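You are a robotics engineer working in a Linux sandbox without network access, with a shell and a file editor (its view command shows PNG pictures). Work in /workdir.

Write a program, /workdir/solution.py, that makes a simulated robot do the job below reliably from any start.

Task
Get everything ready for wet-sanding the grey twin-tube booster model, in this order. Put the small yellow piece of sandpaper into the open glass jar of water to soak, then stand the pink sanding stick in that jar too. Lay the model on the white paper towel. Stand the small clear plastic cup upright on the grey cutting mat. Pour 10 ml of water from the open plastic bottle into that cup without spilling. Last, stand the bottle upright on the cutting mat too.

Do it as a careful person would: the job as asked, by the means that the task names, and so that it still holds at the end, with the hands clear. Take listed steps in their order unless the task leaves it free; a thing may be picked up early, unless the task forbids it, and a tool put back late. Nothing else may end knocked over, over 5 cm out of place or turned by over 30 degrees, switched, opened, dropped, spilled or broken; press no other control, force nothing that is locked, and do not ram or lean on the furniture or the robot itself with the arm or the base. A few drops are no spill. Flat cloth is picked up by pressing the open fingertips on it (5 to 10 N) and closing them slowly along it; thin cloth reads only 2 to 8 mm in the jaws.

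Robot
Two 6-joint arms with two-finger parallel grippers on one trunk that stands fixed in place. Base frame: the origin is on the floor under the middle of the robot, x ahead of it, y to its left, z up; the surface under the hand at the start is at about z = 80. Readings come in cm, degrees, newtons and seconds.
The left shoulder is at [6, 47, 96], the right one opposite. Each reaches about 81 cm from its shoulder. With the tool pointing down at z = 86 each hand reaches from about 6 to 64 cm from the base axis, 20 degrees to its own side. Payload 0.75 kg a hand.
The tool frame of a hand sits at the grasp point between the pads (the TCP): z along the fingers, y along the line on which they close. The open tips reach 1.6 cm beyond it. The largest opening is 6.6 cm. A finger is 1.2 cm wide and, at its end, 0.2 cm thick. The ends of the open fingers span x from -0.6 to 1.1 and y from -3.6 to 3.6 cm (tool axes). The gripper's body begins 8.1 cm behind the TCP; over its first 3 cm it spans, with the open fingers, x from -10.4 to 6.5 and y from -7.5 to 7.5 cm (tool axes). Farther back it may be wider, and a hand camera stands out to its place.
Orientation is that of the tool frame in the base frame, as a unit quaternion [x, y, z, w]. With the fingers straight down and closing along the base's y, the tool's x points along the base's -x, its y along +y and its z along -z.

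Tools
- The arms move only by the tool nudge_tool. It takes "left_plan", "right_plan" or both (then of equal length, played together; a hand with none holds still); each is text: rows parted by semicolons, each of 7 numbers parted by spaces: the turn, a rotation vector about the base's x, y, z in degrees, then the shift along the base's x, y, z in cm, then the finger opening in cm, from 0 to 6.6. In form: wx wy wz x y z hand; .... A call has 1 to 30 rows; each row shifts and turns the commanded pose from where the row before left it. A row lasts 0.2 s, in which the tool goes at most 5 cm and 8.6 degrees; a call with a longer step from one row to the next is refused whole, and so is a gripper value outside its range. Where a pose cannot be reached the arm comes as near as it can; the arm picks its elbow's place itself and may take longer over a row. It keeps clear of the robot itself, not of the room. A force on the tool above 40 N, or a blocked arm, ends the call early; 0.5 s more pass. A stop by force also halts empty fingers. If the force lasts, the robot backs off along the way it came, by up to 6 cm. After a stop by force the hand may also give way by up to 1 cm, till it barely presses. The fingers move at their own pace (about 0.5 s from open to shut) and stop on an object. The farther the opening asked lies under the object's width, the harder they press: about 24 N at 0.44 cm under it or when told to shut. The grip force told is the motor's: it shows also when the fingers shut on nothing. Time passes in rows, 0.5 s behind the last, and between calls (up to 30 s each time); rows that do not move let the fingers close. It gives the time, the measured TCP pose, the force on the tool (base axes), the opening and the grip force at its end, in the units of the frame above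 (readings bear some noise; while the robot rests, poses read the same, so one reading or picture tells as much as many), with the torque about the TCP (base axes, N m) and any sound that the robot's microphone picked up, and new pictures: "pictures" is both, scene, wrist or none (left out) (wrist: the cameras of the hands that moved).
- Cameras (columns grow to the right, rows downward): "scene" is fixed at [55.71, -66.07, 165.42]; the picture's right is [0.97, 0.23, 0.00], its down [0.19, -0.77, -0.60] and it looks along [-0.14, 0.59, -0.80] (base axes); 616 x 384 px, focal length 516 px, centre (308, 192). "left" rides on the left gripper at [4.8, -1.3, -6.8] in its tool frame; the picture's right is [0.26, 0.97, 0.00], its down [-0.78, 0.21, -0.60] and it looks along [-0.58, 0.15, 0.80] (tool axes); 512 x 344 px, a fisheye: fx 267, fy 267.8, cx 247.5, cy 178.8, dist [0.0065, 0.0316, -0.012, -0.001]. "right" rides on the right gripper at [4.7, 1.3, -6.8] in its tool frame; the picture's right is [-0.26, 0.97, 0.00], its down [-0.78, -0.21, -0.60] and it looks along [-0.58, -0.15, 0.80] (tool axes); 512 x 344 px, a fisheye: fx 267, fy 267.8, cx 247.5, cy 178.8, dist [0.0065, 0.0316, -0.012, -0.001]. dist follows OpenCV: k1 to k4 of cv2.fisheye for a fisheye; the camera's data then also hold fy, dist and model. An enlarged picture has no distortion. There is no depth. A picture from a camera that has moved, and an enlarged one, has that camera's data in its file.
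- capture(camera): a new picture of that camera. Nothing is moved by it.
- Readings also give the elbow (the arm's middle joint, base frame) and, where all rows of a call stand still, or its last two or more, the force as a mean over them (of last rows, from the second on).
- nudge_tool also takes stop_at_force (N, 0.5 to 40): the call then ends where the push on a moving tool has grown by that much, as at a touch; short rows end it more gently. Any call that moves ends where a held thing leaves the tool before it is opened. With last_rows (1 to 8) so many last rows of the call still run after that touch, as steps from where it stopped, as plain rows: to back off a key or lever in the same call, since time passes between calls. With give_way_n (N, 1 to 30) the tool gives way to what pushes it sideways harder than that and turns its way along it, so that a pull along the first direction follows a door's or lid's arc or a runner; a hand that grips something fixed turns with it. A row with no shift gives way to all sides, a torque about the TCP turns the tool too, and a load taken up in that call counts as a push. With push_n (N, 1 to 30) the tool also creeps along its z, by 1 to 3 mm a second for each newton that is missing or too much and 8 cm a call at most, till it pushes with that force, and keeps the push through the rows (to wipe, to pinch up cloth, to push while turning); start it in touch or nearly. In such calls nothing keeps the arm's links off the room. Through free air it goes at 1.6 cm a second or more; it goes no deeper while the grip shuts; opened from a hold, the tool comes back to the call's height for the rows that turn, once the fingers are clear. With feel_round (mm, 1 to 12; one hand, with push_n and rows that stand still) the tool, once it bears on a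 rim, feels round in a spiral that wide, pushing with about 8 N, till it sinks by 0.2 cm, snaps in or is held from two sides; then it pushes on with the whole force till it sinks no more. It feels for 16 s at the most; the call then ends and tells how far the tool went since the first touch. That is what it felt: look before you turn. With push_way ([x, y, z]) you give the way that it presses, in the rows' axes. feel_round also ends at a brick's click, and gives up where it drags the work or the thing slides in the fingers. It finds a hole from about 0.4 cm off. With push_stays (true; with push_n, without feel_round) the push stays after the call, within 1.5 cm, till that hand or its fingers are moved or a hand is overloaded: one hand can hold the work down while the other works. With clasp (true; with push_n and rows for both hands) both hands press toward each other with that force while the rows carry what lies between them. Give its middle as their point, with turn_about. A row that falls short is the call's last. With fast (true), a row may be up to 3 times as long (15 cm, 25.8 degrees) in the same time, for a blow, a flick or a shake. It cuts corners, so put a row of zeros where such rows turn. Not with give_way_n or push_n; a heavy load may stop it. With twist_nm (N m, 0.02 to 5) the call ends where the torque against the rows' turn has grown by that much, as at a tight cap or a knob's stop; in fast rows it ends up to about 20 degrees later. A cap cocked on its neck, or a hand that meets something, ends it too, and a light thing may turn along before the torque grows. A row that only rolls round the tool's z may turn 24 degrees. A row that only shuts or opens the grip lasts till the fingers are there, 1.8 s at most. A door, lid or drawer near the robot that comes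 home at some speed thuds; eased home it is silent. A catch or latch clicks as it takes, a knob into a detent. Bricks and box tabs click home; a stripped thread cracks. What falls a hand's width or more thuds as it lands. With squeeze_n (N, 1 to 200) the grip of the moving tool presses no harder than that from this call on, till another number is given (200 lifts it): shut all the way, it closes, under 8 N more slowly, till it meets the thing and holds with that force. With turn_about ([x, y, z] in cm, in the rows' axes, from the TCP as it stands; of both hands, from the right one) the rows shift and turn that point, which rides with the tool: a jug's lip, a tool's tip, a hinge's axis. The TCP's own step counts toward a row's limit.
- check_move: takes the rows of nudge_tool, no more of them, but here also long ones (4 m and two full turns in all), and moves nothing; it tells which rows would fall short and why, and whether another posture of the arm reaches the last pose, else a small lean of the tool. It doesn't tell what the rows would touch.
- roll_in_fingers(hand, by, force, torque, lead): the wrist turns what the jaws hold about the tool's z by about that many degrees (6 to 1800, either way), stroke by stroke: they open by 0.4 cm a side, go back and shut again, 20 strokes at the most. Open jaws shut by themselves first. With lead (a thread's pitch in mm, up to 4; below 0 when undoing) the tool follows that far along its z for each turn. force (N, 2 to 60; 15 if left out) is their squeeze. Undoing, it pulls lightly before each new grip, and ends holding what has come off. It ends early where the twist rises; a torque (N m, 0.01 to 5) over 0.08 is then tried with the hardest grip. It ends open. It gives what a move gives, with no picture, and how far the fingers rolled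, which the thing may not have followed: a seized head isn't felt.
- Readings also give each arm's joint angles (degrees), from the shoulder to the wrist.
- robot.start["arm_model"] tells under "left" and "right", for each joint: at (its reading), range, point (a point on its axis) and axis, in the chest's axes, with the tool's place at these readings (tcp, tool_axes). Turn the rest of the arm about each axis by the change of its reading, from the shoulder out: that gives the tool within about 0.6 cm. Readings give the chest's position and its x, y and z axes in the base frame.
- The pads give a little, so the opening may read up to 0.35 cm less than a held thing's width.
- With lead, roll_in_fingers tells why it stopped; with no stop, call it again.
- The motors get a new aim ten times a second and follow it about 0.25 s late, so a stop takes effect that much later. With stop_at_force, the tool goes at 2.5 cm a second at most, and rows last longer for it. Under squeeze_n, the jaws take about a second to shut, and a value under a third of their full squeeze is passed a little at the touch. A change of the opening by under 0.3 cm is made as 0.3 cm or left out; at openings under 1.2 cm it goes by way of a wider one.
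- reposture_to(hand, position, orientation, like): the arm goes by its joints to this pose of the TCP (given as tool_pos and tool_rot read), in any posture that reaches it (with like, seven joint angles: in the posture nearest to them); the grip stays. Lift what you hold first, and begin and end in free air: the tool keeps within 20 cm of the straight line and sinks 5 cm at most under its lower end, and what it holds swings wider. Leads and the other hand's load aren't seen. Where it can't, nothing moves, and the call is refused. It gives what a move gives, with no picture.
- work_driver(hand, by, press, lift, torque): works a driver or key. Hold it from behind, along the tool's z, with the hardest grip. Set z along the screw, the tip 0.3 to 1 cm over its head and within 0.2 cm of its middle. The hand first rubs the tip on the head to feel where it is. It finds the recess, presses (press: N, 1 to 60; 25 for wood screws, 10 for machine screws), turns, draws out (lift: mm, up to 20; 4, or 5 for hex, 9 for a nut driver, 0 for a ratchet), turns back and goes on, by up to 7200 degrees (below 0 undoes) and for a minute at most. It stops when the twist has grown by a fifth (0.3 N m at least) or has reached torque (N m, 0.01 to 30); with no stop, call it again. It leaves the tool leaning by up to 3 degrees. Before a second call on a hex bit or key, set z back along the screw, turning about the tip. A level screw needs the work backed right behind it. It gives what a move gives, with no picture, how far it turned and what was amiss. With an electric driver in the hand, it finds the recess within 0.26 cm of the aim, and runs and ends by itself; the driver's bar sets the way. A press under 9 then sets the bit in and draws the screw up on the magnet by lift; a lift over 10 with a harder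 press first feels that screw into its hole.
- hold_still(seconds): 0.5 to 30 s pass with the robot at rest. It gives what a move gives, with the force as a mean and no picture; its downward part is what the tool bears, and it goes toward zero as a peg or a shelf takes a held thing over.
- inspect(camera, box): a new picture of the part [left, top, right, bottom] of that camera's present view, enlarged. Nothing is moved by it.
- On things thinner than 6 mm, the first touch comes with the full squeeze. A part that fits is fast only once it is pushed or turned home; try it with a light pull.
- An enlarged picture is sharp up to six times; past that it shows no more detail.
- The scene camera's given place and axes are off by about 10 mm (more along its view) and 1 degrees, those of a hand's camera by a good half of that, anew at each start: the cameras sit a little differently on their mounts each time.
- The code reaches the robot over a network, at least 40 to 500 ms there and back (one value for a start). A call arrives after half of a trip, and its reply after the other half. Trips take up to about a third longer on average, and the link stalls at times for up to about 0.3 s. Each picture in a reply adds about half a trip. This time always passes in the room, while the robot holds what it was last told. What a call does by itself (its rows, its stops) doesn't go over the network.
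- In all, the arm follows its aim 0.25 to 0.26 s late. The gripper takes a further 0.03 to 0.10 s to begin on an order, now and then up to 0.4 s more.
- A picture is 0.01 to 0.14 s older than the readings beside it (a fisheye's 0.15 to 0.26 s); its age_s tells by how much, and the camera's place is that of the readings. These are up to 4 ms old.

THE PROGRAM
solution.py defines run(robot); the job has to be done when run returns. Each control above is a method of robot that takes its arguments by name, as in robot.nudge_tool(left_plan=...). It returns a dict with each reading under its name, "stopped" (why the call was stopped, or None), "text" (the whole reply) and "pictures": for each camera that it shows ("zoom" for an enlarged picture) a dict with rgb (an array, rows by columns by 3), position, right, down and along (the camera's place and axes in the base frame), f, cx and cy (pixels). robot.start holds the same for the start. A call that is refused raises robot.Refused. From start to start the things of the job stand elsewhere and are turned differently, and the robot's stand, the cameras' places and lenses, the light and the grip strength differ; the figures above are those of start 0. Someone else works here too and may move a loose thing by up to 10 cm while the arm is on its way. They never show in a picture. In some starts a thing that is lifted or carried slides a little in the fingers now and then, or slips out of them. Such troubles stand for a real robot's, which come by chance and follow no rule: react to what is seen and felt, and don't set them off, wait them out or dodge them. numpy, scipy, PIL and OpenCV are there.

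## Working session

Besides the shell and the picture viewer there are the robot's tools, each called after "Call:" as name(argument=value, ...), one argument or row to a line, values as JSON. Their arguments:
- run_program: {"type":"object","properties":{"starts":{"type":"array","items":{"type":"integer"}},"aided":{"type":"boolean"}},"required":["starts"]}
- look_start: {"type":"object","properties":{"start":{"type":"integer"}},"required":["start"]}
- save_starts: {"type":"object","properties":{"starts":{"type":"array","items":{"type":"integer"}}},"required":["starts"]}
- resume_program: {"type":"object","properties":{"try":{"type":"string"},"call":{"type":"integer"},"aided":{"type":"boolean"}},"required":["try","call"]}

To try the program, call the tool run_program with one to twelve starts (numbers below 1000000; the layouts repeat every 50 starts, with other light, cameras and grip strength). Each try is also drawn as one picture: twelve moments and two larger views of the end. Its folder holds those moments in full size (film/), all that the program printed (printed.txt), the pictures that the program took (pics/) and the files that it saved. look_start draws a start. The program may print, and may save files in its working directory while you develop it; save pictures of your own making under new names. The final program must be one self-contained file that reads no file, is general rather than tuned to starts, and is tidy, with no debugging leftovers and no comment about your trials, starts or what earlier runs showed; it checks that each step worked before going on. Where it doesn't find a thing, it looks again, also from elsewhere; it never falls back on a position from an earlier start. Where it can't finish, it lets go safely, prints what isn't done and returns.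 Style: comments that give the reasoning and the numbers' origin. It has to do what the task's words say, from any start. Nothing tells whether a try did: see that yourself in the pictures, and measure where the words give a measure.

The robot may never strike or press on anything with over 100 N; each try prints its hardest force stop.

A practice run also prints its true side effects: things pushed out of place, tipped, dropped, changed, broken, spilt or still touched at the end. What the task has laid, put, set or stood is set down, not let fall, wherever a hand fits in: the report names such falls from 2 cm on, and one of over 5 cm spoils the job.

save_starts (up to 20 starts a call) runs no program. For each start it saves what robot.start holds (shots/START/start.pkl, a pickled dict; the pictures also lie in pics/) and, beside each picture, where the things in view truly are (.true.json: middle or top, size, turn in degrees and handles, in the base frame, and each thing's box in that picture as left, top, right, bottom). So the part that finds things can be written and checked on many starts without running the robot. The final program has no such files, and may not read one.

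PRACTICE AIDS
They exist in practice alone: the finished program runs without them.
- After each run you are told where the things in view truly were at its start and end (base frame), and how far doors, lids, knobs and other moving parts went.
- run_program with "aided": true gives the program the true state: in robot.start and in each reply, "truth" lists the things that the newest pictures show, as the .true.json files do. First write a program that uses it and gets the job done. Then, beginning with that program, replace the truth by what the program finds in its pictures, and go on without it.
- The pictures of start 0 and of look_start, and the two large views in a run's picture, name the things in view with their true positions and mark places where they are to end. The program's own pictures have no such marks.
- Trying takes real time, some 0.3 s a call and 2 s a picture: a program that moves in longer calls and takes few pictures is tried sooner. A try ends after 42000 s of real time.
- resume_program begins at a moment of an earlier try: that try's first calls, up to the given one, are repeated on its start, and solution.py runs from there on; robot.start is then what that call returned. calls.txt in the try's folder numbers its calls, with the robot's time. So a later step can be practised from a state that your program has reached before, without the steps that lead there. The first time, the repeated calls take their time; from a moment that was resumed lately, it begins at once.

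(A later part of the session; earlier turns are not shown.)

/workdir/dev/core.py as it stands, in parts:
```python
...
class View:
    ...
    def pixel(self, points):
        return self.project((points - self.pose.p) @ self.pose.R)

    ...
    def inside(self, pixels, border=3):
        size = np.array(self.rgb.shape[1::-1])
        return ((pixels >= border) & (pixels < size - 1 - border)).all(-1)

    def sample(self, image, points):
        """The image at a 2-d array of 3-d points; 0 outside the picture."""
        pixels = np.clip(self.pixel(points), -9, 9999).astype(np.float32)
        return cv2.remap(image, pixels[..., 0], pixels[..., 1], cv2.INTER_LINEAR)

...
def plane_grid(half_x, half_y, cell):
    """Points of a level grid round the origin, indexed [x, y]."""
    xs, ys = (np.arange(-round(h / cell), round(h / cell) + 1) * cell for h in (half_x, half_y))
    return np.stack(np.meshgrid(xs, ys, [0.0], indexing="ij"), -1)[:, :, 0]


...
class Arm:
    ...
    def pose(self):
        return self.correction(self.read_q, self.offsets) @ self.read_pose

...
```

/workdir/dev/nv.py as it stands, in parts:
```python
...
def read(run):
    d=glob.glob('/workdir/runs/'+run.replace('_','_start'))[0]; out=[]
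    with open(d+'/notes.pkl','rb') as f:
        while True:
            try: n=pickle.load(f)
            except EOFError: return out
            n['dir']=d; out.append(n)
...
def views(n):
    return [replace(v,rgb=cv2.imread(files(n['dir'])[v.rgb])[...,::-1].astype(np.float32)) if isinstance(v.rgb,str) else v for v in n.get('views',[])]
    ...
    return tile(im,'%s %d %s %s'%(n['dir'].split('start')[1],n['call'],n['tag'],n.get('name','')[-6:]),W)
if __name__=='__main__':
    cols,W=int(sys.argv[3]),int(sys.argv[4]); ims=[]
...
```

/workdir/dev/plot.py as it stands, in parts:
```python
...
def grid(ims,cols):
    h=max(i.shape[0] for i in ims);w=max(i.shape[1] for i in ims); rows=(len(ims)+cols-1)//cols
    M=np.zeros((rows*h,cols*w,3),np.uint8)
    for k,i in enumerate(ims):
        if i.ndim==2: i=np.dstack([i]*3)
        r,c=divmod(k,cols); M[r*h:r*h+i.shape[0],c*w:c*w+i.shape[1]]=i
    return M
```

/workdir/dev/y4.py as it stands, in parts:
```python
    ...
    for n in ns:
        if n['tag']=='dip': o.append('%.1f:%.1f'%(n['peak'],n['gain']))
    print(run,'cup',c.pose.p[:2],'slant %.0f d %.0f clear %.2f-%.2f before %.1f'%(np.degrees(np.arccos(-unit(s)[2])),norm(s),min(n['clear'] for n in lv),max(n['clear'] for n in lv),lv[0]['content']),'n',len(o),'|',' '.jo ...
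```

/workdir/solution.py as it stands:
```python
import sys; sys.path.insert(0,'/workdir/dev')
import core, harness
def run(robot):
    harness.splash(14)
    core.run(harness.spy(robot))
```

Call:
run_program(
  starts=[129,117,132,133,119,101,104,105,108,113,127,102],
  aided=true,
)

```text
start 129: the program ran to its end; ended at 463 s after 289 calls; force stops 0; side effects: none; picture: runs/044_start129/film.png
truly, at the start (base frame, cm): curled sandpaper middle [38.5, -21.5, 80.2], its own corners [[38.5, -18.6, 80.0], [35.8, -22.6, 80.0], [38.6, -24.4, 80.0], [41.2, -20.4, 80.0]], 100% lying open; rinse jar middle [46.0, -23.5, 83.7], turned -160.0 degrees; fine sanding stick middle [34.4, -14.7, 80.4], turned 15.0 degrees; twin booster model middle [65.3, -15.3, 81.8], turned -126.0 degrees; paper towel middle [46.0, -42.0, 80.0], its own corners [[37.4, -28.5, 80.3], [39.1, -56.4, 80.1], [54.6, -55.5, 80.0], [52.9, -27.6, 80.3]], 100% lying open; water cup middle [44.1, -4.6, 81.9], turned -40.0 degrees; cutting mat top [72.5, -14.0, 80.2], turned -90.0 degrees; water bottle middle [41.9, 18.5, 88.1], turned 99.0 degrees; unpainted model wing middle [60.0, 17.5, 80.2], turned -95.0 degrees; stirring stick middle [56.5, 27.0, 80.1], turned -87.0 degrees
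truly, at the end (base frame, cm): rinse jar middle [46.0, -23.5, 83.7], turned -160.0 degrees; fine sanding stick middle [46.4, -25.0, 87.1], turned 106.0 degrees; twin booster model middle [46.4, -41.6, 81.7], turned -85.0 degrees; paper towel middle [46.1, -42.0, 80.0], its own corners [[37.4, -28.6, 80.4], [39.3, -56.5, 80.1], [54.7, -55.4, 80.0], [52.9, -27.6, 80.3]], 100% lying open; water cup middle [59.0, -6.9, 82.1], turned -107.0 degrees; cutting mat top [72.5, -14.0, 80.2], turned -90.0 degrees; water bottle middle [62.2, -0.6, 88.3], turned 48.0 degrees; paint shaker plug middle [40.0, 60.3, 88.0], turned 0.0 degrees
truly, parts that move: black clamp handle turns from 0 (shut) to 40 (open) degrees: -0 at the start, -0 to -0 on the way, -0 at the end; shaker jar holder turns from -50 (shut) to 50 (open) degrees: 0 at the start, 0 to 0 on the way, 0 at the end; shaker switch turns from -13 (shut) to 13 (open) degrees: -13 at the start, -13 to -13 on the way, -13 at the end; booth fan switch turns from -13 (shut) to 13 (open) degrees: -13 at the start, -13 to -13 on the way, -13 at the end
calibrated on 4 + 6 pictures, to 0.26 px
done: sandpaper into the jar
done: sanding stick into the jar
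done: model onto the towel
done: cup onto the mat
poured 13.8 ml
done: 10 ml into the cup, bottle onto the mat

start 117: the program ran to its end; ended at 420 s after 263 calls; force stops 0; side effects: none; picture: runs/044_start117/film.png
truly, at the start (base frame, cm): curled sandpaper middle [33.5, -16.5, 80.2], its own corners [[33.5, -13.6, 80.0], [30.8, -17.6, 80.0], [33.6, -19.4, 80.0], [36.2, -15.4, 80.0]], 100% lying open; rinse jar middle [37.4, 2.9, 83.7], turned -74.0 degrees; fine sanding stick middle [33.5, -10.6, 80.4], turned -11.0 degrees; twin booster model middle [60.3, -10.3, 81.8], turned -126.0 degrees; paper towel middle [41.0, -37.0, 80.0], its own corners [[32.4, -23.5, 80.3], [34.1, -51.4, 80.1], [49.6, -50.5, 80.0], [47.9, -22.6, 80.3]], 100% lying open; water cup middle [45.9, 3.8, 81.9], turned 18.0 degrees; cutting mat top [67.5, -9.0, 80.2], turned -90.0 degrees; water bottle middle [41.7, 19.8, 88.1], turned 27.0 degrees; unpainted model wing middle [55.0, 22.5, 80.2], turned -95.0 degrees; stirring stick middle [51.5, 32.0, 80.1], turned -87.0 degrees; black clamp handle middle [62.5, 15.5, 80.7], turned to -0.0 degrees (shut 0.0, open 40.0); cutting mat middle [67.2, -14.9, 80.1], turned -90.0 degrees; spring clamp middle [63.7, 16.7, 80.6], turned -52.0 degrees
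truly, at the end (base frame, cm): curled sandpaper middle [37.6, 2.8, 80.8], its own corners [[39.9, 3.5, 80.7], [35.5, 4.5, 80.4], [35.1, 1.5, 80.5], [39.9, 2.0, 80.4]], 78% lying open; rinse jar middle [37.4, 2.9, 83.7], turned -74.0 degrees; fine sanding stick middle [36.2, 1.3, 87.8], turned 52.0 degrees; twin booster model middle [41.3, -36.1, 81.7], turned -86.0 degrees; paper towel middle [41.0, -37.0, 80.0], its own corners [[32.4, -23.5, 80.4], [34.1, -51.4, 80.1], [49.6, -50.5, 80.0], [47.8, -22.6, 80.3]], 100% lying open; water cup middle [55.5, 2.7, 82.1], turned 97.0 degrees; cutting mat top [67.5, -9.0, 80.2], turned -90.0 degrees; water bottle middle [63.8, 3.1, 88.3], turned 93.0 degrees
truly, parts that move: black clamp handle turns from 0 (shut) to 40 (open) degrees: -0 at the start, -0 to -0 on the way, -0 at the end; shaker switch turns from -13 (shut) to 13 (open) degrees: -13 at the start, -13 to -13 on the way, -13 at the end; booth fan switch turns from -13 (shut) to 13 (open) degrees: -13 at the start, -13 to -13 on the way, -13 at the end; booth light switch turns from -13 (shut) to 13 (open) degrees: -13 at the start, -13 to -13 on the way, -13 at the end
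calibrated on 6 + 6 pictures, to 0.29 px
done: sandpaper into the jar
done: sanding stick into the jar
done: model onto the towel
done: cup onto the mat
poured 14.7 ml
done: 10 ml into the cup, bottle onto the mat

start 132: the program ran to its end; ended at 513 s after 311 calls; force stops 0; side effects: none; picture: runs/044_start132/film.png
truly, at the start (base frame, cm): curled sandpaper middle [33.5, -16.5, 80.2], its own corners [[33.5, -13.6, 80.0], [30.8, -17.6, 80.0], [33.6, -19.4, 80.0], [36.2, -15.4, 80.0]], 100% lying open; rinse jar middle [42.6, -9.4, 83.7], turned -125.0 degrees; fine sanding stick middle [29.5, -1.7, 80.4], turned -147.0 degrees; twin booster model middle [60.3, -10.4, 81.8], turned -126.0 degrees; paper towel middle [41.0, -37.0, 80.0], its own corners [[32.4, -23.6, 80.3], [34.1, -51.4, 80.1], [49.6, -50.5, 80.0], [47.9, -22.6, 80.3]], 100% lying open; water cup middle [47.2, 12.7, 81.9], turned 37.0 degrees; cutting mat top [67.5, -9.0, 80.2], turned -90.0 degrees; water bottle middle [27.5, 13.1, 88.1], turned -112.0 degrees; unpainted model wing middle [55.0, 22.5, 80.2], turned -95.0 degrees; stirring stick middle [51.5, 32.0, 80.1], turned -87.0 degrees; black clamp handle middle [62.5, 15.5, 80.7], turned to -0.0 degrees (shut 0.0, open 40.0)
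truly, at the end (base frame, cm): curled sandpaper middle [42.5, -8.8, 81.1], its own corners [[40.2, -8.6, 82.6], [44.7, -7.8, 81.8], [44.8, -8.9, 80.4], [40.6, -10.6, 80.4]], 56% lying open; rinse jar middle [42.6, -9.4, 83.7], turned -125.0 degrees; fine sanding stick middle [41.8, -8.1, 87.0], turned 120.0 degrees; twin booster model middle [41.2, -36.8, 81.7], turned -85.0 degrees; paper towel middle [41.0, -37.0, 80.0], its own corners [[32.4, -23.6, 80.3], [34.2, -51.5, 80.1], [49.6, -50.5, 80.0], [47.9, -22.6, 80.3]], 100% lying open; water cup middle [54.1, 4.6, 82.1], turned -16.0 degrees; cutting mat top [67.5, -9.0, 80.2], turned -90.0 degrees; water bottle middle [62.1, 2.8, 88.3], turned -40.0 degrees; paint shaker plug middle [35.0, 65.3, 88.0], turned 0.0 degrees
truly, parts that move: black clamp handle turns from 0 (shut) to 40 (open) degrees: -0 at the start, -0 to -0 on the way, -0 at the end; shaker jar holder turns from -50 (shut) to 50 (open) degrees: 0 at the start, 0 to 0 on the way, 0 at the end; shaker switch turns from -13 (shut) to 13 (open) degrees: -13 at the start, -13 to -13 on the way, -13 at the end; booth fan switch turns from -13 (shut) to 13 (open) degrees: -13 at the start, -13 to -13 on the way, -13 at the end; booth light switch turns from -13 (shut) to 13 (open) degrees: -13 at the start, -13 to -13 on the way, -13 at the end
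calibrated on 6 + 6 pictures, to 0.30 px
done: sandpaper into the jar
done: sanding stick into the jar
done: model onto the towel
done: cup onto the mat
poured 13.9 ml
done: 10 ml into the cup, bottle onto the mat

start 133: the program ran to its end; ended at 530 s after 304 calls; force stops 0; side effects: none; picture: runs/044_start133/film.png
truly, at the start (base frame, cm): curled sandpaper middle [33.5, -16.5, 80.2], its own corners [[33.5, -13.6, 80.0], [30.8, -17.6, 80.0], [33.6, -19.4, 80.0], [36.2, -15.4, 80.0]], 100% lying open; rinse jar middle [28.2, -6.2, 83.7], turned -73.0 degrees; fine sanding stick middle [27.5, 1.3, 80.4], turned -12.0 degrees; twin booster model middle [60.3, -10.3, 81.8], turned -126.0 degrees; paper towel middle [41.0, -37.0, 80.0], its own corners [[32.4, -23.5, 80.3], [34.1, -51.4, 80.1], [49.6, -50.5, 80.0], [47.9, -22.6, 80.3]], 100% lying open; water cup middle [44.2, -0.9, 81.9], turned -45.0 degrees; cutting mat top [67.5, -9.0, 80.2], turned -90.0 degrees; water bottle middle [38.6, 24.1, 88.1], turned 28.0 degrees; unpainted model wing middle [55.0, 22.5, 80.2], turned -95.0 degrees; stirring stick middle [51.5, 32.0, 80.1], turned -87.0 degrees; black clamp handle middle [62.5, 15.5, 80.7], turned to -0.0 degrees (shut 0.0, open 40.0)
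truly, at the end (base frame, cm): curled sandpaper middle [28.3, -6.2, 81.2], its own corners [[26.5, -8.2, 81.7], [30.8, -6.5, 80.9], [30.3, -4.9, 80.6], [25.8, -5.6, 80.5]], 70% lying open; rinse jar middle [28.2, -6.2, 83.7], turned -73.0 degrees; fine sanding stick middle [28.2, -7.7, 87.1], turned 89.0 degrees; twin booster model middle [41.2, -36.5, 81.7], turned -85.0 degrees; paper towel middle [41.2, -37.0, 80.0], its own corners [[32.6, -23.5, 80.4], [34.4, -51.3, 80.1], [49.7, -50.5, 80.0], [48.0, -22.6, 80.3]], 100% lying open; water cup middle [53.8, 3.0, 82.1], turned -12.0 degrees; cutting mat top [67.5, -9.0, 80.2], turned -90.0 degrees; water bottle middle [62.0, 2.9, 88.3], turned 95.0 degrees
truly, parts that move: black clamp handle turns from 0 (shut) to 40 (open) degrees: -0 at the start, -0 to -0 on the way, -0 at the end; shaker switch turns from -13 (shut) to 13 (open) degrees: -13 at the start, -13 to -13 on the way, -13 at the end; booth fan switch turns from -13 (shut) to 13 (open) degrees: -13 at the start, -13 to -13 on the way, -13 at the end; shaker jar holder turns from -50 (shut) to 50 (open) degrees: 0 at the start, 0 to 0 on the way, 0 at the end
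calibrated on 6 + 6 pictures, to 0.31 px
done: sandpaper into the jar
done: sanding stick into the jar
done: model onto the towel
done: cup onto the mat
poured 14.1 ml
done: 10 ml into the cup, bottle onto the mat

start 119: the program ran to its end; ended at 534 s after 323 calls; force stops 0; side effects: none; picture: runs/044_start119/film.png
truly, at the start (base frame, cm): curled sandpaper middle [33.5, -16.5, 80.2], its own corners [[33.5, -13.6, 80.0], [30.8, -17.6, 80.0], [33.6, -19.4, 80.0], [36.2, -15.4, 80.0]], 100% lying open; rinse jar middle [33.8, -2.7, 83.7], turned 91.0 degrees; fine sanding stick middle [24.8, 10.4, 80.4], turned 89.0 degrees; twin booster model middle [60.3, -10.4, 81.8], turned -126.0 degrees; paper towel middle [41.0, -37.0, 80.0], its own corners [[32.4, -23.6, 80.3], [34.1, -51.4, 80.1], [49.6, -50.5, 80.0], [47.9, -22.6, 80.3]], 100% lying open; water cup middle [41.7, -13.3, 81.9], turned -24.0 degrees; cutting mat top [67.5, -9.0, 80.2], turned -90.0 degrees; water bottle middle [43.4, -0.1, 88.1], turned -44.0 degrees; unpainted model wing middle [55.0, 22.5, 80.2], turned -95.0 degrees; cutting mat middle [67.2, -14.9, 80.1], turned -90.0 degrees; display base middle [58.0, -47.5, 81.0], turned -90.0 degrees; black clamp handle middle [62.5, 15.5, 80.7], turned to -0.0 degrees (shut 0.0, open 40.0); stirring stick middle [51.5, 32.0, 80.1], turned -87.0 degrees
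truly, at the end (base frame, cm): curled sandpaper middle [33.8, -2.3, 81.0], its own corners [[31.2, -2.0, 82.0], [35.8, -1.0, 81.8], [36.2, -2.3, 80.4], [32.1, -4.3, 80.5]], 69% lying open; rinse jar middle [33.8, -2.7, 83.7], turned 91.0 degrees; fine sanding stick middle [33.5, -1.2, 87.1], turned 101.0 degrees; twin booster model middle [41.4, -36.6, 81.7], turned -85.0 degrees; paper towel middle [41.1, -37.0, 80.0], its own corners [[32.4, -23.6, 80.3], [34.4, -51.5, 80.1], [49.8, -50.5, 80.0], [47.9, -22.6, 80.3]], 100% lying open; water cup middle [54.0, -10.0, 82.1], turned -4.0 degrees; cutting mat top [67.5, -9.0, 80.2], turned -90.0 degrees; water bottle middle [62.2, -13.0, 88.3], turned -103.0 degrees
truly, parts that move: black clamp handle turns from 0 (shut) to 40 (open) degrees: -0 at the start, -0 to -0 on the way, -0 at the end; shaker jar holder turns from -50 (shut) to 50 (open) degrees: 0 at the start, 0 to 0 on the way, 0 at the end
calibrated on 6 + 6 pictures, to 0.30 px
done: sandpaper into the jar
done: sanding stick into the jar
done: model onto the towel
done: cup onto the mat
poured 13.4 ml
done: 10 ml into the cup, bottle onto the mat

start 101: the program ran to its end; ended at 767 s after 539 calls; force stops 0; side effects: none; picture: runs/044_start101/film.png
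truly, at the start (base frame, cm): curled sandpaper middle [33.5, -21.5, 80.2], its own corners [[33.5, -18.6, 80.0], [30.8, -22.6, 80.0], [33.6, -24.4, 80.0], [36.2, -20.4, 80.0]], 100% lying open; rinse jar middle [44.6, -23.8, 83.7], turned -1.0 degrees; fine sanding stick middle [27.1, 0.3, 80.4], turned -149.0 degrees; twin booster model middle [60.3, -15.4, 81.8], turned -126.0 degrees; paper towel middle [41.0, -42.0, 80.0], its own corners [[32.4, -28.6, 80.3], [34.1, -56.4, 80.1], [49.6, -55.5, 80.0], [47.9, -27.6, 80.3]], 100% lying open; water cup middle [39.1, -4.8, 81.9], turned -44.0 degrees; cutting mat top [67.5, -14.0, 80.2], turned -90.0 degrees; water bottle middle [34.8, 11.2, 88.1], turned -74.0 degrees; unpainted model wing middle [55.0, 17.5, 80.2], turned -95.0 degrees; stirring stick middle [51.5, 27.0, 80.1], turned -87.0 degrees; black clamp handle middle [62.5, 10.5, 80.7], turned to -0.0 degrees (shut 0.0, open 40.0); spring clamp middle [63.7, 11.7, 80.6], turned -52.0 degrees
truly, at the end (base frame, cm): curled sandpaper middle [44.8, -23.8, 80.8], its own corners [[42.4, -25.3, 80.4], [47.1, -24.6, 80.4], [47.0, -23.0, 80.8], [42.6, -22.1, 80.4]], 81% lying open; rinse jar middle [44.6, -23.8, 83.7], turned -1.0 degrees; fine sanding stick middle [45.1, -25.5, 87.4], turned -74.0 degrees; twin booster model middle [41.1, -41.8, 81.7], turned -86.0 degrees; paper towel middle [41.0, -42.0, 80.0], its own corners [[32.4, -28.6, 80.4], [34.1, -56.4, 80.1], [49.6, -55.5, 80.0], [47.9, -27.6, 80.3]], 100% lying open; water cup middle [54.0, -10.4, 82.1], turned -32.0 degrees; cutting mat top [67.5, -14.0, 80.2], turned -90.0 degrees; water bottle middle [36.3, 11.8, 88.1], turned -79.0 degrees; paint shaker plug middle [35.0, 60.3, 88.0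], turned 0.0 degrees
truly, parts that move: black clamp handle turns from 0 (shut) to 40 (open) degrees: -0 at the start, -0 to -0 on the way, -0 at the end; shaker jar holder turns from -50 (shut) to 50 (open) degrees: 0 at the start, 0 to 0 on the way, 0 at the end; shaker switch turns from -13 (shut) to 13 (open) degrees: -13 at the start, -13 to -13 on the way, -13 at the end; booth fan switch turns from -13 (shut) to 13 (open) degrees: -13 at the start, -13 to -13 on the way, -13 at the end
calibrated on 6 + 6 pictures, to 0.26 px
done: sandpaper into the jar
done: sanding stick into the jar
done: model onto the towel
done: cup onto the mat
trying again, as the water's edge in the cup does not show clearly
trying again, as the water's edge in the cup does not show clearly
trying again, as the bottle has slid too far down in the fingers
trying again, as the water's edge in the cup does not show clearly
giving up, as 4 tries with the bottle failed
not done: 10 ml into the cup, bottle onto the mat

start 104: the program ran to its end; ended at 446 s after 286 calls; force stops 0; side effects: none; picture: runs/044_start104/film.png
truly, at the start (base frame, cm): curled sandpaper middle [33.5, -21.5, 80.2], its own corners [[33.5, -18.6, 80.0], [30.8, -22.6, 80.0], [33.6, -24.4, 80.0], [36.2, -20.4, 80.0]], 100% lying open; rinse jar middle [45.2, -13.5, 83.7], turned 122.0 degrees; fine sanding stick middle [31.6, 1.5, 80.4], turned -96.0 degrees; twin booster model middle [60.3, -15.3, 81.8], turned -126.0 degrees; paper towel middle [41.0, -42.0, 80.0], its own corners [[32.4, -28.5, 80.3], [34.1, -56.4, 80.1], [49.6, -55.5, 80.0], [47.9, -27.6, 80.3]], 100% lying open; water cup middle [43.3, 0.7, 81.9], turned -147.0 degrees; cutting mat top [67.5, -14.0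, 80.2], turned -90.0 degrees; water bottle middle [43.8, 12.4, 88.1], turned 161.0 degrees; unpainted model wing middle [55.0, 17.5, 80.2], turned -95.0 degrees; stirring stick middle [51.5, 27.0, 80.1], turned -87.0 degrees; black clamp handle middle [62.5, 10.5, 80.7], turned to -0.0 degrees (shut 0.0, open 40.0); spring clamp middle [63.7, 11.7, 80.6], turned -52.0 degrees
truly, at the end (base frame, cm): curled sandpaper middle [45.3, -13.4, 80.7], its own corners [[43.8, -15.7, 80.4], [47.8, -13.5, 80.8], [47.1, -11.7, 80.6], [42.7, -12.8, 80.4]], 85% lying open; rinse jar middle [45.2, -13.5, 83.7], turned 122.0 degrees; fine sanding stick middle [44.4, -15.7, 88.2], turned -112.0 degrees; twin booster model middle [41.0, -41.9, 81.7], turned -87.0 degrees; paper towel middle [41.0, -42.0, 80.0], its own corners [[32.4, -28.5, 80.4], [34.1, -56.4, 80.1], [49.6, -55.5, 80.0], [47.9, -27.6, 80.3]], 100% lying open; water cup middle [55.6, -6.9, 82.1], turned -168.0 degrees; cutting mat top [67.5, -14.0, 80.2], turned -90.0 degrees; water bottle middle [59.0, -0.4, 88.3], turned -141.0 degrees; paint shaker plug middle [35.0, 60.3, 88.0], turned 0.0 degrees
truly, parts that move: black clamp handle turns from 0 (shut) to 40 (open) degrees: -0 at the start, -0 to -0 on the way, -0 at the end; shaker switch turns from -13 (shut) to 13 (open) degrees: -13 at the start, -13 to -13 on the way, -13 at the end; booth fan switch turns from -13 (shut) to 13 (open) degrees: -13 at the start, -13 to -13 on the way, -13 at the end; shaker jar holder turns from -50 (shut) to 50 (open) degrees: 0 at the start, 0 to 0 on the way, 0 at the end
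calibrated on 5 + 6 pictures, to 0.30 px
done: sandpaper into the jar
done: sanding stick into the jar
done: model onto the towel
done: cup onto the mat
poured 15.5 ml
done: 10 ml into the cup, bottle onto the mat

start 105: the program ran to its end; ended at 502 s after 299 calls; force stops 0; side effects: none; picture: runs/044_start105/film.png
truly, at the start (base frame, cm): curled sandpaper middle [33.5, -16.5, 80.2], its own corners [[33.5, -13.6, 80.0], [30.8, -17.6, 80.0], [33.6, -19.4, 80.0], [36.2, -15.4, 80.0]], 100% lying open; rinse jar middle [43.2, -17.6, 83.7], turned -145.0 degrees; fine sanding stick middle [27.5, 7.4, 80.4], turned 102.0 degrees; twin booster model middle [60.3, -10.3, 81.8], turned -126.0 degrees; paper towel middle [41.0, -37.0, 80.0], its own corners [[32.4, -23.5, 80.3], [34.1, -51.4, 80.1], [49.6, -50.5, 80.0], [47.9, -22.6, 80.3]], 100% lying open; water cup middle [41.8, -2.7, 81.9], turned 63.0 degrees; cutting mat top [67.5, -9.0, 80.2], turned -90.0 degrees; water bottle middle [46.5, 19.4, 88.1], turned -85.0 degrees; unpainted model wing middle [55.0, 22.5, 80.2], turned -95.0 degrees; stirring stick middle [51.5, 32.0, 80.1], turned -87.0 degrees; black clamp handle middle [62.5, 15.5, 80.7], turned to -0.0 degrees (shut 0.0, open 40.0); cutting mat middle [67.2, -14.9, 80.1], turned -90.0 degrees; spring clamp middle [63.7, 16.7, 80.6], turned -52.0 degrees
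truly, at the end (base frame, cm): curled sandpaper middle [43.3, -17.5, 80.8], its own corners [[41.2, -19.3, 80.4], [45.7, -18.1, 80.5], [45.3, -16.3, 80.9], [40.9, -16.3, 80.4]], 81% lying open; rinse jar middle [43.1, -17.6, 83.7], turned -145.0 degrees; fine sanding stick middle [44.0, -19.1, 87.4], turned 119.0 degrees; twin booster model middle [40.9, -36.9, 81.7], turned -86.0 degrees; paper towel middle [41.1, -37.0, 80.0], its own corners [[32.4, -23.6, 80.4], [34.4, -51.5, 80.1], [49.8, -50.4, 80.0], [47.8, -22.5, 80.3]], 100% lying open; water cup middle [55.3, 3.0, 82.1], turned 115.0 degrees; cutting mat top [67.5, -9.0, 80.2], turned -90.0 degrees; water bottle middle [57.2, -5.3, 88.3], turned -136.0 degrees
truly, parts that move: black clamp handle turns from 0 (shut) to 40 (open) degrees: -0 at the start, -0 to -0 on the way, -0 at the end; shaker jar holder turns from -50 (shut) to 50 (open) degrees: 0 at the start, 0 to 0 on the way, 0 at the end; shaker switch turns from -13 (shut) to 13 (open) degrees: -13 at the start, -13 to -13 on the way, -13 at the end
calibrated on 6 + 6 pictures, to 0.30 px
done: sandpaper into the jar
done: sanding stick into the jar
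done: model onto the towel
done: cup onto the mat
poured 14.2 ml
done: 10 ml into the cup, bottle onto the mat

start 108: the program ran to its end; ended at 516 s after 305 calls; force stops 0; side effects: none; picture: runs/044_start108/film.png
truly, at the start (base frame, cm): curled sandpaper middle [33.5, -16.5, 80.2], its own corners [[33.5, -13.6, 80.0], [30.8, -17.6, 80.0], [33.6, -19.4, 80.0], [36.2, -15.4, 80.0]], 100% lying open; rinse jar middle [44.8, -13.3, 83.7], turned 166.0 degrees; fine sanding stick middle [30.0, 8.1, 80.4], turned -3.0 degrees; twin booster model middle [60.3, -10.4, 81.8], turned -126.0 degrees; paper towel middle [41.0, -37.0, 80.0], its own corners [[32.4, -23.6, 80.3], [34.1, -51.4, 80.1], [49.6, -50.5, 80.0], [47.9, -22.6, 80.3]], 100% lying open; water cup middle [35.9, -1.0, 81.9], turned 145.0 degrees; cutting mat top [67.5, -9.0, 80.2], turned -90.0 degrees; water bottle middle [45.1, 12.8, 88.1], turned -149.0 degrees; unpainted model wing middle [55.0, 22.5, 80.2], turned -95.0 degrees; stirring stick middle [51.5, 32.0, 80.1], turned -87.0 degrees; black clamp handle middle [62.5, 15.5, 80.7], turned to -0.0 degrees (shut 0.0, open 40.0); spring clamp middle [63.7, 16.7, 80.6], turned -52.0 degrees
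truly, at the end (base frame, cm): curled sandpaper middle [44.7, -13.6, 81.6], its own corners [[42.9, -15.1, 83.1], [47.2, -13.6, 81.9], [46.7, -12.7, 80.4], [42.3, -14.0, 80.4]], 52% lying open; rinse jar middle [44.8, -13.3, 83.7], turned 166.0 degrees; fine sanding stick middle [45.8, -14.4, 87.1], turned 130.0 degrees; twin booster model middle [40.8, -37.0, 81.7], turned -90.0 degrees; paper towel middle [40.8, -37.0, 80.1], its own corners [[32.4, -23.6, 80.3], [33.9, -51.4, 80.1], [49.3, -50.5, 80.0], [47.8, -22.8, 80.3]], 100% lying open; water cup middle [53.7, 4.2, 82.1], turned 136.0 degrees; cutting mat top [67.5, -9.0, 80.2], turned -90.0 degrees; water bottle middle [56.0, -3.8, 88.3], turned 174.0 degrees
truly, parts that move: black clamp handle turns from 0 (shut) to 40 (open) degrees: -0 at the start, -0 to -0 on the way, -0 at the end; shaker switch turns from -13 (shut) to 13 (open) degrees: -13 at the start, -13 to -13 on the way, -13 at the end; booth fan switch turns from -13 (shut) to 13 (open) degrees: -13 at the start, -13 to -13 on the way, -13 at the end
calibrated on 5 + 6 pictures, to 0.31 px
done: sandpaper into the jar
done: sanding stick into the jar
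done: model onto the towel
done: cup onto the mat
poured 14.0 ml
done: 10 ml into the cup, bottle onto the mat

start 113: the program ran to its end; ended at 552 s after 319 calls; force stops 0; side effects: none; picture: runs/044_start113/film.png
truly, at the start (base frame, cm): curled sandpaper middle [38.5, -21.5, 80.2], its own corners [[38.5, -18.6, 80.0], [35.8, -22.6, 80.0], [38.6, -24.4, 80.0], [41.2, -20.4, 80.0]], 100% lying open; rinse jar middle [40.1, -10.5, 83.7], turned -75.0 degrees; fine sanding stick middle [30.4, -1.6, 80.4], turned -120.0 degrees; twin booster model middle [65.3, -15.3, 81.8], turned -126.0 degrees; paper towel middle [46.0, -42.0, 80.0], its own corners [[37.4, -28.5, 80.3], [39.1, -56.4, 80.1], [54.6, -55.5, 80.0], [52.9, -27.6, 80.3]], 100% lying open; water cup middle [41.3, -0.4, 81.9], turned -2.0 degrees; cutting mat top [72.5, -14.0, 80.2], turned -90.0 degrees; water bottle middle [48.0, 15.2, 88.1], turned -130.0 degrees; unpainted model wing middle [60.0, 17.5, 80.2], turned -95.0 degrees; stirring stick middle [56.5, 27.0, 80.1], turned -87.0 degrees
truly, at the end (base frame, cm): curled sandpaper middle [40.4, -10.5, 80.8], its own corners [[38.9, -12.8, 80.4], [42.8, -10.4, 80.4], [42.0, -8.7, 80.9], [37.7, -10.0, 80.4]], 84% lying open; rinse jar middle [40.1, -10.5, 83.7], turned -75.0 degrees; fine sanding stick middle [41.3, -11.5, 87.2], turned -40.0 degrees; twin booster model middle [46.4, -42.1, 81.7], turned -84.0 degrees; paper towel middle [46.1, -42.0, 80.0], its own corners [[37.4, -28.6, 80.3], [39.4, -56.5, 80.1], [54.8, -55.4, 80.0], [52.8, -27.6, 80.3]], 100% lying open; water cup middle [59.2, -6.9, 82.1], turned 50.0 degrees; cutting mat top [72.5, -14.0, 80.2], turned -90.0 degrees; water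 bottle middle [62.2, -0.7, 88.3], turned 170.0 degrees; paint shaker plug middle [40.0, 60.3, 88.0], turned 0.0 degrees
truly, parts that move: shaker switch turns from -13 (shut) to 13 (open) degrees: -13 at the start, -13 to -13 on the way, -13 at the end; black clamp handle turns from 0 (shut) to 40 (open) degrees: -0 at the start, -0 to -0 on the way, -0 at the end; shaker jar holder turns from -50 (shut) to 50 (open) degrees: 0 at the start, 0 to 0 on the way, 0 at the end; booth fan switch turns from -13 (shut) to 13 (open) degrees: -13 at the start, -13 to -13 on the way, -13 at the end
calibrated on 5 + 6 pictures, to 0.37 px
done: sandpaper into the jar
done: sanding stick into the jar
done: model onto the towel
done: cup onto the mat
poured 14.5 ml
done: 10 ml into the cup, bottle onto the mat

start 127: the program ran to its end; ended at 462 s after 298 calls; force stops 0; side effects: none; picture: runs/044_start127/film.png
truly, at the start (base frame, cm): curled sandpaper middle [33.5, -16.5, 80.2], its own corners [[33.5, -13.6, 80.0], [30.8, -17.6, 80.0], [33.6, -19.4, 80.0], [36.2, -15.4, 80.0]], 100% lying open; rinse jar middle [45.6, -5.7, 83.7], turned 94.0 degrees; fine sanding stick middle [24.9, 11.4, 80.4], turned 82.0 degrees; twin booster model middle [60.3, -10.4, 81.8], turned -126.0 degrees; paper towel middle [41.0, -37.0, 80.0], its own corners [[32.4, -23.6, 80.3], [34.1, -51.4, 80.1], [49.6, -50.5, 80.0], [47.9, -22.6, 80.3]], 100% lying open; water cup middle [31.8, -6.1, 81.9], turned 84.0 degrees; cutting mat top [67.5, -9.0, 80.2], turned -90.0 degrees; water bottle middle [38.5, 3.2, 88.1], turned -128.0 degrees; unpainted model wing middle [55.0, 22.5, 80.2], turned -95.0 degrees; stirring stick middle [51.5, 32.0, 80.1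], turned -87.0 degrees; black clamp handle middle [62.5, 15.5, 80.7], turned to -0.0 degrees (shut 0.0, open 40.0); spring clamp middle [63.7, 16.7, 80.6], turned -52.0 degrees
truly, at the end (base frame, cm): curled sandpaper middle [45.4, -5.7, 80.8], its own corners [[47.4, -7.5, 80.6], [45.7, -3.3, 80.4], [44.0, -3.6, 80.6], [44.4, -8.2, 80.5]], 76% lying open; rinse jar middle [45.5, -5.8, 83.7], turned 94.0 degrees; fine sanding stick middle [46.1, -3.4, 88.3], turned -109.0 degrees; twin booster model middle [41.3, -36.8, 81.7], turned -85.0 degrees; paper towel middle [41.1, -37.0, 80.0], its own corners [[32.4, -23.7, 80.3], [34.4, -51.5, 80.1], [49.9, -50.4, 80.0], [47.8, -22.5, 80.3]], 100% lying open; water cup middle [55.7, -8.3, 82.1], turned 47.0 degrees; cutting mat top [67.5, -9.0, 80.2], turned -90.0 degrees; water bottle middle [61.8, -12.6, 88.3], turned -145.0 degrees
truly, parts that move: black clamp handle turns from 0 (shut) to 40 (open) degrees: -0 at the start, -0 to -0 on the way, -0 at the end; shaker switch turns from -13 (shut) to 13 (open) degrees: -13 at the start, -13 to -13 on the way, -13 at the end
calibrated on 6 + 6 pictures, to 0.25 px
done: sandpaper into the jar
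done: sanding stick into the jar
done: model onto the towel
done: cup onto the mat
poured 13.4 ml
done: 10 ml into the cup, bottle onto the mat

start 102: the program ran to its end; ended at 562 s after 364 calls; force stops 0; side effects: none; picture: runs/044_start102/film.png
truly, at the start (base frame, cm): curled sandpaper middle [33.5, -16.5, 80.2], its own corners [[33.5, -13.6, 80.0], [30.8, -17.6, 80.0], [33.6, -19.4, 80.0], [36.2, -15.4, 80.0]], 100% lying open; rinse jar middle [44.2, -3.1, 83.7], turned -81.0 degrees; fine sanding stick middle [23.2, -12.9, 80.4], turned 67.0 degrees; twin booster model middle [60.3, -10.4, 81.8], turned -126.0 degrees; paper towel middle [41.0, -37.0, 80.0], its own corners [[32.4, -23.6, 80.3], [34.1, -51.4, 80.1], [49.6, -50.5, 80.0], [47.9, -22.6, 80.3]], 100% lying open; water cup middle [34.4, 3.0, 81.9], turned 83.0 degrees; cutting mat top [67.5, -9.0, 80.2], turned -90.0 degrees; water bottle middle [45.5, 12.6, 88.1], turned -7.0 degrees; unpainted model wing middle [55.0, 22.5, 80.2], turned -95.0 degrees; black clamp handle middle [62.5, 15.5, 80.7], turned to -0.0 degrees (shut 0.0, open 40.0); stirring stick middle [51.5, 32.0, 80.1], turned -87.0 degrees; cutting mat middle [67.2, -14.9, 80.1], turned -90.0 degrees; spring clamp middle [63.7, 16.7, 80.6], turned -52.0 degrees
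truly, at the end (base frame, cm): curled sandpaper middle [44.3, -3.1, 80.8], its own corners [[41.8, -4.0, 80.6], [46.4, -4.5, 80.4], [46.8, -2.6, 80.5], [42.4, -1.2, 80.6]], 76% lying open; rinse jar middle [44.2, -3.0, 83.7], turned -80.0 degrees; fine sanding stick middle [43.6, -6.1, 86.9], turned 87.0 degrees; twin booster model middle [41.2, -36.5, 81.7], turned -85.0 degrees; paper towel middle [41.1, -37.0, 80.0], its own corners [[32.4, -23.6, 80.4], [34.3, -51.5, 80.1], [49.7, -50.5, 80.0], [47.9, -22.6, 80.3]], 100% lying open; water cup middle [54.0, -8.3, 82.1], turned 81.0 degrees; cutting mat top [67.5, -9.0, 80.2], turned -90.0 degrees; water bottle middle [55.7, 2.7, 88.3], turned 13.0 degrees
truly, parts that move: black clamp handle turns from 0 (shut) to 40 (open) degrees: -0 at the start, -0 to -0 on the way, -0 at the end; shaker jar holder turns from -50 (shut) to 50 (open) degrees: 0 at the start, 0 to 0 on the way, 0 at the end; shaker switch turns from -13 (shut) to 13 (open) degrees: -13 at the start, -13 to -13 on the way, -13 at the end; booth fan switch turns from -13 (shut) to 13 (open) degrees: -13 at the start, -13 to -13 on the way, -13 at the end; booth light switch turns from -13 (shut) to 13 (open) degrees: -13 at the start, -13 to -13 on the way, -13 at the end
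calibrated on 5 + 6 pictures, to 0.32 px
done: sandpaper into the jar
done: sanding stick into the jar
done: model onto the towel
trying again, as the cup cannot be brought to its place as it is held
done: cup onto the mat
poured 13.7 ml
done: 10 ml into the cup, bottle onto the mat
```

```bash
cd /workdir/dev; cp old/solution_034.py ../solution.py; grep -E "level|dip|>>|gauge name=bottle|own name=cup" ../runs/044_start101/log.txt | cut -c1-150 | tail -62; python3 nv.py 044_101 "tag=='level'" 6 320 no
```

```text
    # dip peak=89.43 gain=-0.14 poured=11.36
    # level thing=[ 54.23 -10.26  80.2 ] level=2.42 content=21.27 clear=0.48 tilt=85.10
  >> trying again, as the water's edge in the cup does not show clearly
    # gauge name=bottle thing=[35.03 11.12 83.87] best=[-0.15 -3.64] before=0.13 moved=[35.03 11.13 83.72]/1.07
    # gauge name=bottle thing=[34.96 10.92 83.49] best=[0.16 0.39] before=1.03 moved=[34.96 10.92 83.65]/1.22
    # gauge name=bottle thing=[47.96 -5.15 84.2 ] best=[-0.15 -0.36] before=1.22 moved=[47.96 -5.16 84.05]/1.33
    # own name=cup thing=[ 54.16 -10.41  80.2 ] stayed=[ 54.2  -10.26  80.2 ]/0.76
    # level thing=[ 54.19 -10.27  80.2 ] level=2.49 content=22.06 clear=0.93 tilt=0
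    # level thing=[ 54.19 -10.27  80.2 ] level=2.48 content=21.87 clear=0.74 tilt=80.27
    # dip peak=83.77 gain=-0.19 poured=11.68
    # level thing=[ 54.19 -10.27  80.2 ] level=2.44 content=21.41 clear=0.73 tilt=80.27
    # dip peak=84.09 gain=-0.46 poured=11.22
    # level thing=[ 54.19 -10.27  80.2 ] level=2.43 content=21.38 clear=0.71 tilt=80.27
    # dip peak=84.46 gain=-0.03 poured=11.18
    # level thing=[ 54.19 -10.27  80.2 ] level=2.44 content=21.50 clear=0.70 tilt=80.27
    # dip peak=84.84 gain=0.13 poured=11.31
    # level thing=[ 54.19 -10.27  80.2 ] level=2.45 content=21.52 clear=0.70 tilt=80.27
    # dip peak=85.19 gain=0.02 poured=11.33
    # level thing=[ 54.19 -10.27  80.2 ] level=2.46 content=21.73 clear=0.71 tilt=80.27
    # dip peak=85.54 gain=0.21 poured=11.54
    # level thing=[ 54.19 -10.27  80.2 ] level=2.46 content=21.74 clear=0.64 tilt=82.36
    # dip peak=85.86 gain=0.01 poured=11.55
    # level thing=[ 54.19 -10.27  80.2 ] level=2.43 content=21.30 clear=0.58 tilt=82.36
    # dip peak=86.18 gain=-0.44 poured=11.10
    # level thing=[ 54.19 -10.27  80.2 ] level=2.42 content=21.25 clear=0.58 tilt=82.36
    # dip peak=86.55 gain=-0.04 poured=11.06
    # level thing=[ 54.19 -10.27  80.2 ] level=2.42 content=21.20 clear=0.58 tilt=82.36
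    # dip peak=86.92 gain=-0.06 poured=11.00
    # level thing=[ 54.19 -10.27  80.2 ] level=2.45 content=21.60 clear=0.59 tilt=82.36
    # dip peak=87.29 gain=0.40 poured=11.40
    # level thing=[ 54.19 -10.27  80.2 ] level=2.48 content=21.87 clear=0.61 tilt=82.36
    # dip peak=87.62 gain=0.27 poured=11.68
    # level thing=[ 54.19 -10.27  80.2 ] level=2.46 content=21.72 clear=0.54 tilt=84.42
    # dip peak=87.92 gain=-0.15 poured=11.53
    # level thing=[ 54.19 -10.27  80.2 ] level=2.44 content=21.46 clear=0.55 tilt=84.42
    # dip peak=88.23 gain=-0.27 poured=11.26
    # level thing=[ 54.19 -10.27  80.2 ] level=2.41 content=21.10 clear=0.48 tilt=84.42
  >> trying again, as the water's edge in the cup does not show clearly
    # gauge name=bottle thing=[35.11 11.18 83.83] best=[-0.07  0.  ] before=1.19 moved=[35.11 11.18 83.76]/1.26
    # gauge name=bottle thing=[35.13 11.18 83.82] best=[-3.64 -6.36] before=0.02 moved=[35.43 11.41 80.2 ]/0.88
  >> trying again, as the bottle has slid too far down in the fingers
    # gauge name=bottle thing=[35.19 11.42 83.94] best=[0.02 0.  ] before=0.79 moved=[35.19 11.42 83.96]/0.80
    # gauge name=bottle thing=[36.16 11.7  83.85] best=[ 0.   -1.16] before=0.30 moved=[36.16 11.7  83.85]/1.03
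    # gauge name=bottle thing=[48.06 -4.86 84.86] best=[-0.07  0.  ] before=1.26 moved=[48.06 -4.86 84.78]/1.28
    # own name=cup thing=[ 54.19 -10.2   80.2 ] stayed=[ 54.19 -10.2   80.2 ]/0.77
    # level thing=[ 54.23 -10.2   80.2 ] level=2.50 content=22.09 clear=0.94 tilt=0
    # level thing=[ 54.23 -10.2   80.2 ] level=2.46 content=21.71 clear=0.51 tilt=79.07
    # dip peak=82.57 gain=-0.38 poured=11.52
    # level thing=[ 54.23 -10.2   80.2 ] level=2.44 content=21.51 clear=0.52 tilt=79.07
    # dip peak=82.91 gain=-0.20 poured=11.32
    # level thing=[ 54.23 -10.2   80.2 ] level=2.46 content=21.66 clear=0.50 tilt=79.07
    # dip peak=83.28 gain=0.15 poured=11.47
    # level thing=[ 54.23 -10.2   80.2 ] level=2.47 content=21.78 clear=0.53 tilt=79.07
    # dip peak=83.63 gain=0.12 poured=11.59
    # level thing=[ 54.23 -10.2   80.2 ] level=2.48 content=21.91 clear=0.53 tilt=79.07
    # dip peak=83.96 gain=0.13 poured=11.72
    # level thing=[ 54.23 -10.2   80.2 ] level=2.46 content=21.63 clear=0.52 tilt=79.07
    # dip peak=84.28 gain=-0.28 poured=11.44
    # level thing=[ 54.23 -10.2   80.2 ] level=2.45 content=21.61 clear=0.43 tilt=81.12
  >> trying again, as the water's edge in the cup does not show clearly
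    # gauge name=bottle thing=[36.3  11.69 83.82] best=[-0.24 -1.2 ] before=0.35 moved=[36.31 11.69 83.58]/1.13
  >> giving up, as 4 tries with the bottle failed
32
```

View /workdir/dev/m.png

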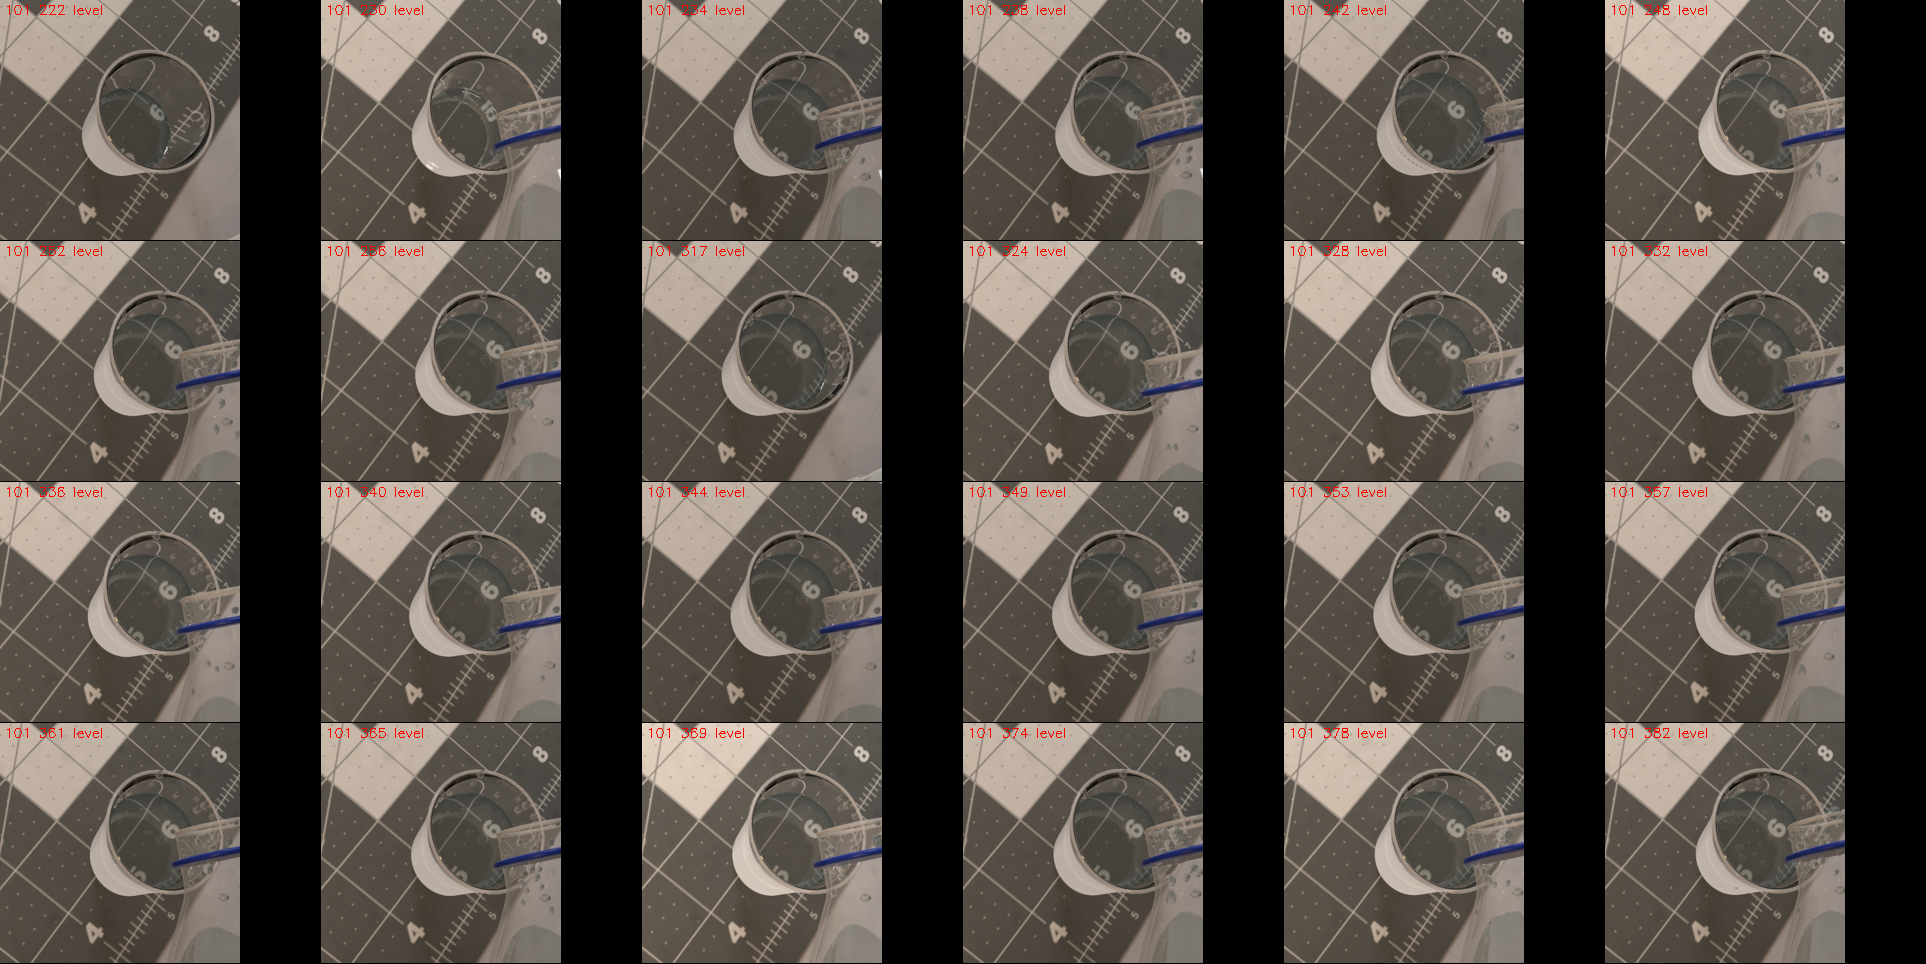

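```bash
cd /workdir/dev; cat > s3.py <<'EOF'
from nv import *
def top(v,c,cell=.06,half=13):
    g=c.pose.p+plane_grid(half,half,cell)
    return v.sample(np.log(cv2.GaussianBlur(v.grey,(0,0),1.2)+8),g), v.inside(v.pixel(g))
def stains(a,b):
    va,vb=views(a)[0],views(b)[0]
    A,B=[np.log(cv2.GaussianBlur(v.grey,(0,0),1.5)+8) for v in (va,vb)]
    d=B-A; d-=cv2.medianBlur(np.clip(d*400+128,0,255).astype(np.uint8),61)/400-128/400
    return d,vb
if __name__=='__main__':
  ims=[]
  for run in sys.argv[1].split(','):
    ns=read(run); w=[n for n in ns if n['tag']=='wide' and n['views']]
    # first pour only
    k=[i for i in range(1,len(w)) if w[i]['call']-w[i-1]['call']>25]; w=w[:k[0]] if k else w
    d,v=stains(w[1],w[-1]); im=np.clip(128+d*700,0,255).astype(np.uint8)
    im=cv2.cvtColor(im,cv2.COLOR_GRAY2BGR); cv2.putText(im,run,(4,20),0,.6,(0,0,255),1); ims.append(cv2.resize(im,(470,470)))
    print(run,' '.join('%.1f:%.1f'%(n['peak'],n['gain']) for n in ns if n['tag']=='dip')[:150])
  cv2.imwrite('m.png',grid(ims,4))
EOF
python3 s3.py 044_129,044_117,044_132,044_133,044_119,044_101,044_104,044_105,044_108,044_113,044_127,044_102
```

```text
044_129 84.6:0.4 85.7:-0.1 86.7:3.3 86.5:1.9 86.6:0.8 87.0:1.1 87.3:0.9 87.7:2.0 87.8:2.2 87.4:1.1
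044_117 88.6:0.6 89.6:4.6 89.4:2.9 89.3:6.5
044_132 84.6:-0.1 85.7:0.1 86.7:1.5 86.9:2.8 86.8:-0.7 87.1:2.0 87.2:1.1 87.5:1.5 87.7:2.6 87.6:1.7 87.4:-1.0 87.7:1.5 87.5:0.7
044_133 86.6:0.0 87.6:0.0 88.6:1.9 88.7:0.5 89.1:1.1 89.5:1.8 89.6:1.6 89.8:1.8 90.0:3.0 89.6:-0.7 89.9:3.1
044_119 87.6:-0.2 88.6:0.1 89.6:2.5 89.6:1.5 89.8:1.4 90.1:0.7 90.5:2.3 90.5:1.4 90.8:2.1 90.6:1.0 90.6:0.6
044_101 88.6:0.7 89.6:6.4 89.5:2.5 89.5:3.5 89.2:-1.6 89.4:-0.1 83.8:-0.2 84.1:-0.5 84.5:-0.0 84.8:0.1 85.2:0.0 85.5:0.2 85.9:0.0 86.2:-0.4 86.5:-0.0 86.9:-0.
044_104 84.6:0.1 85.7:0.4 86.7:3.6 86.4:2.0 86.5:0.3 86.9:1.0 87.2:2.0 87.3:2.5 87.0:0.7 87.1:2.9
044_105 86.6:-0.1 87.6:0.0 88.6:0.2 89.6:1.8 89.8:0.4 90.1:1.1 90.5:2.8 90.4:1.4 90.6:1.0 90.9:1.8 91.1:1.3 91.1:2.4
044_108 84.6:-0.4 85.7:0.7 86.7:0.5 87.7:4.2 87.5:1.7 87.6:2.0 87.7:1.9 87.8:-0.0 88.1:1.5 88.1:0.7 88.1:1.1
044_113 81.4:0.5 82.5:-0.3 83.7:-0.2 84.7:0.2 85.8:3.3 85.6:1.7 85.7:1.5 86.0:1.5 86.2:1.1 86.5:2.4 86.3:1.5 86.1:1.4
044_127 87.6:0.2 88.6:1.7 88.8:1.8 88.9:2.5 88.9:1.6 89.1:2.1 89.2:1.4 89.3:0.8 89.4:1.0 89.3:0.3
044_102 85.6:-0.2 86.6:0.1 87.6:2.4 87.6:1.4 87.9:1.5 88.1:1.2 88.4:2.0 88.5:2.4 88.5:1.1 88.6:0.2 88.8:1.6
```

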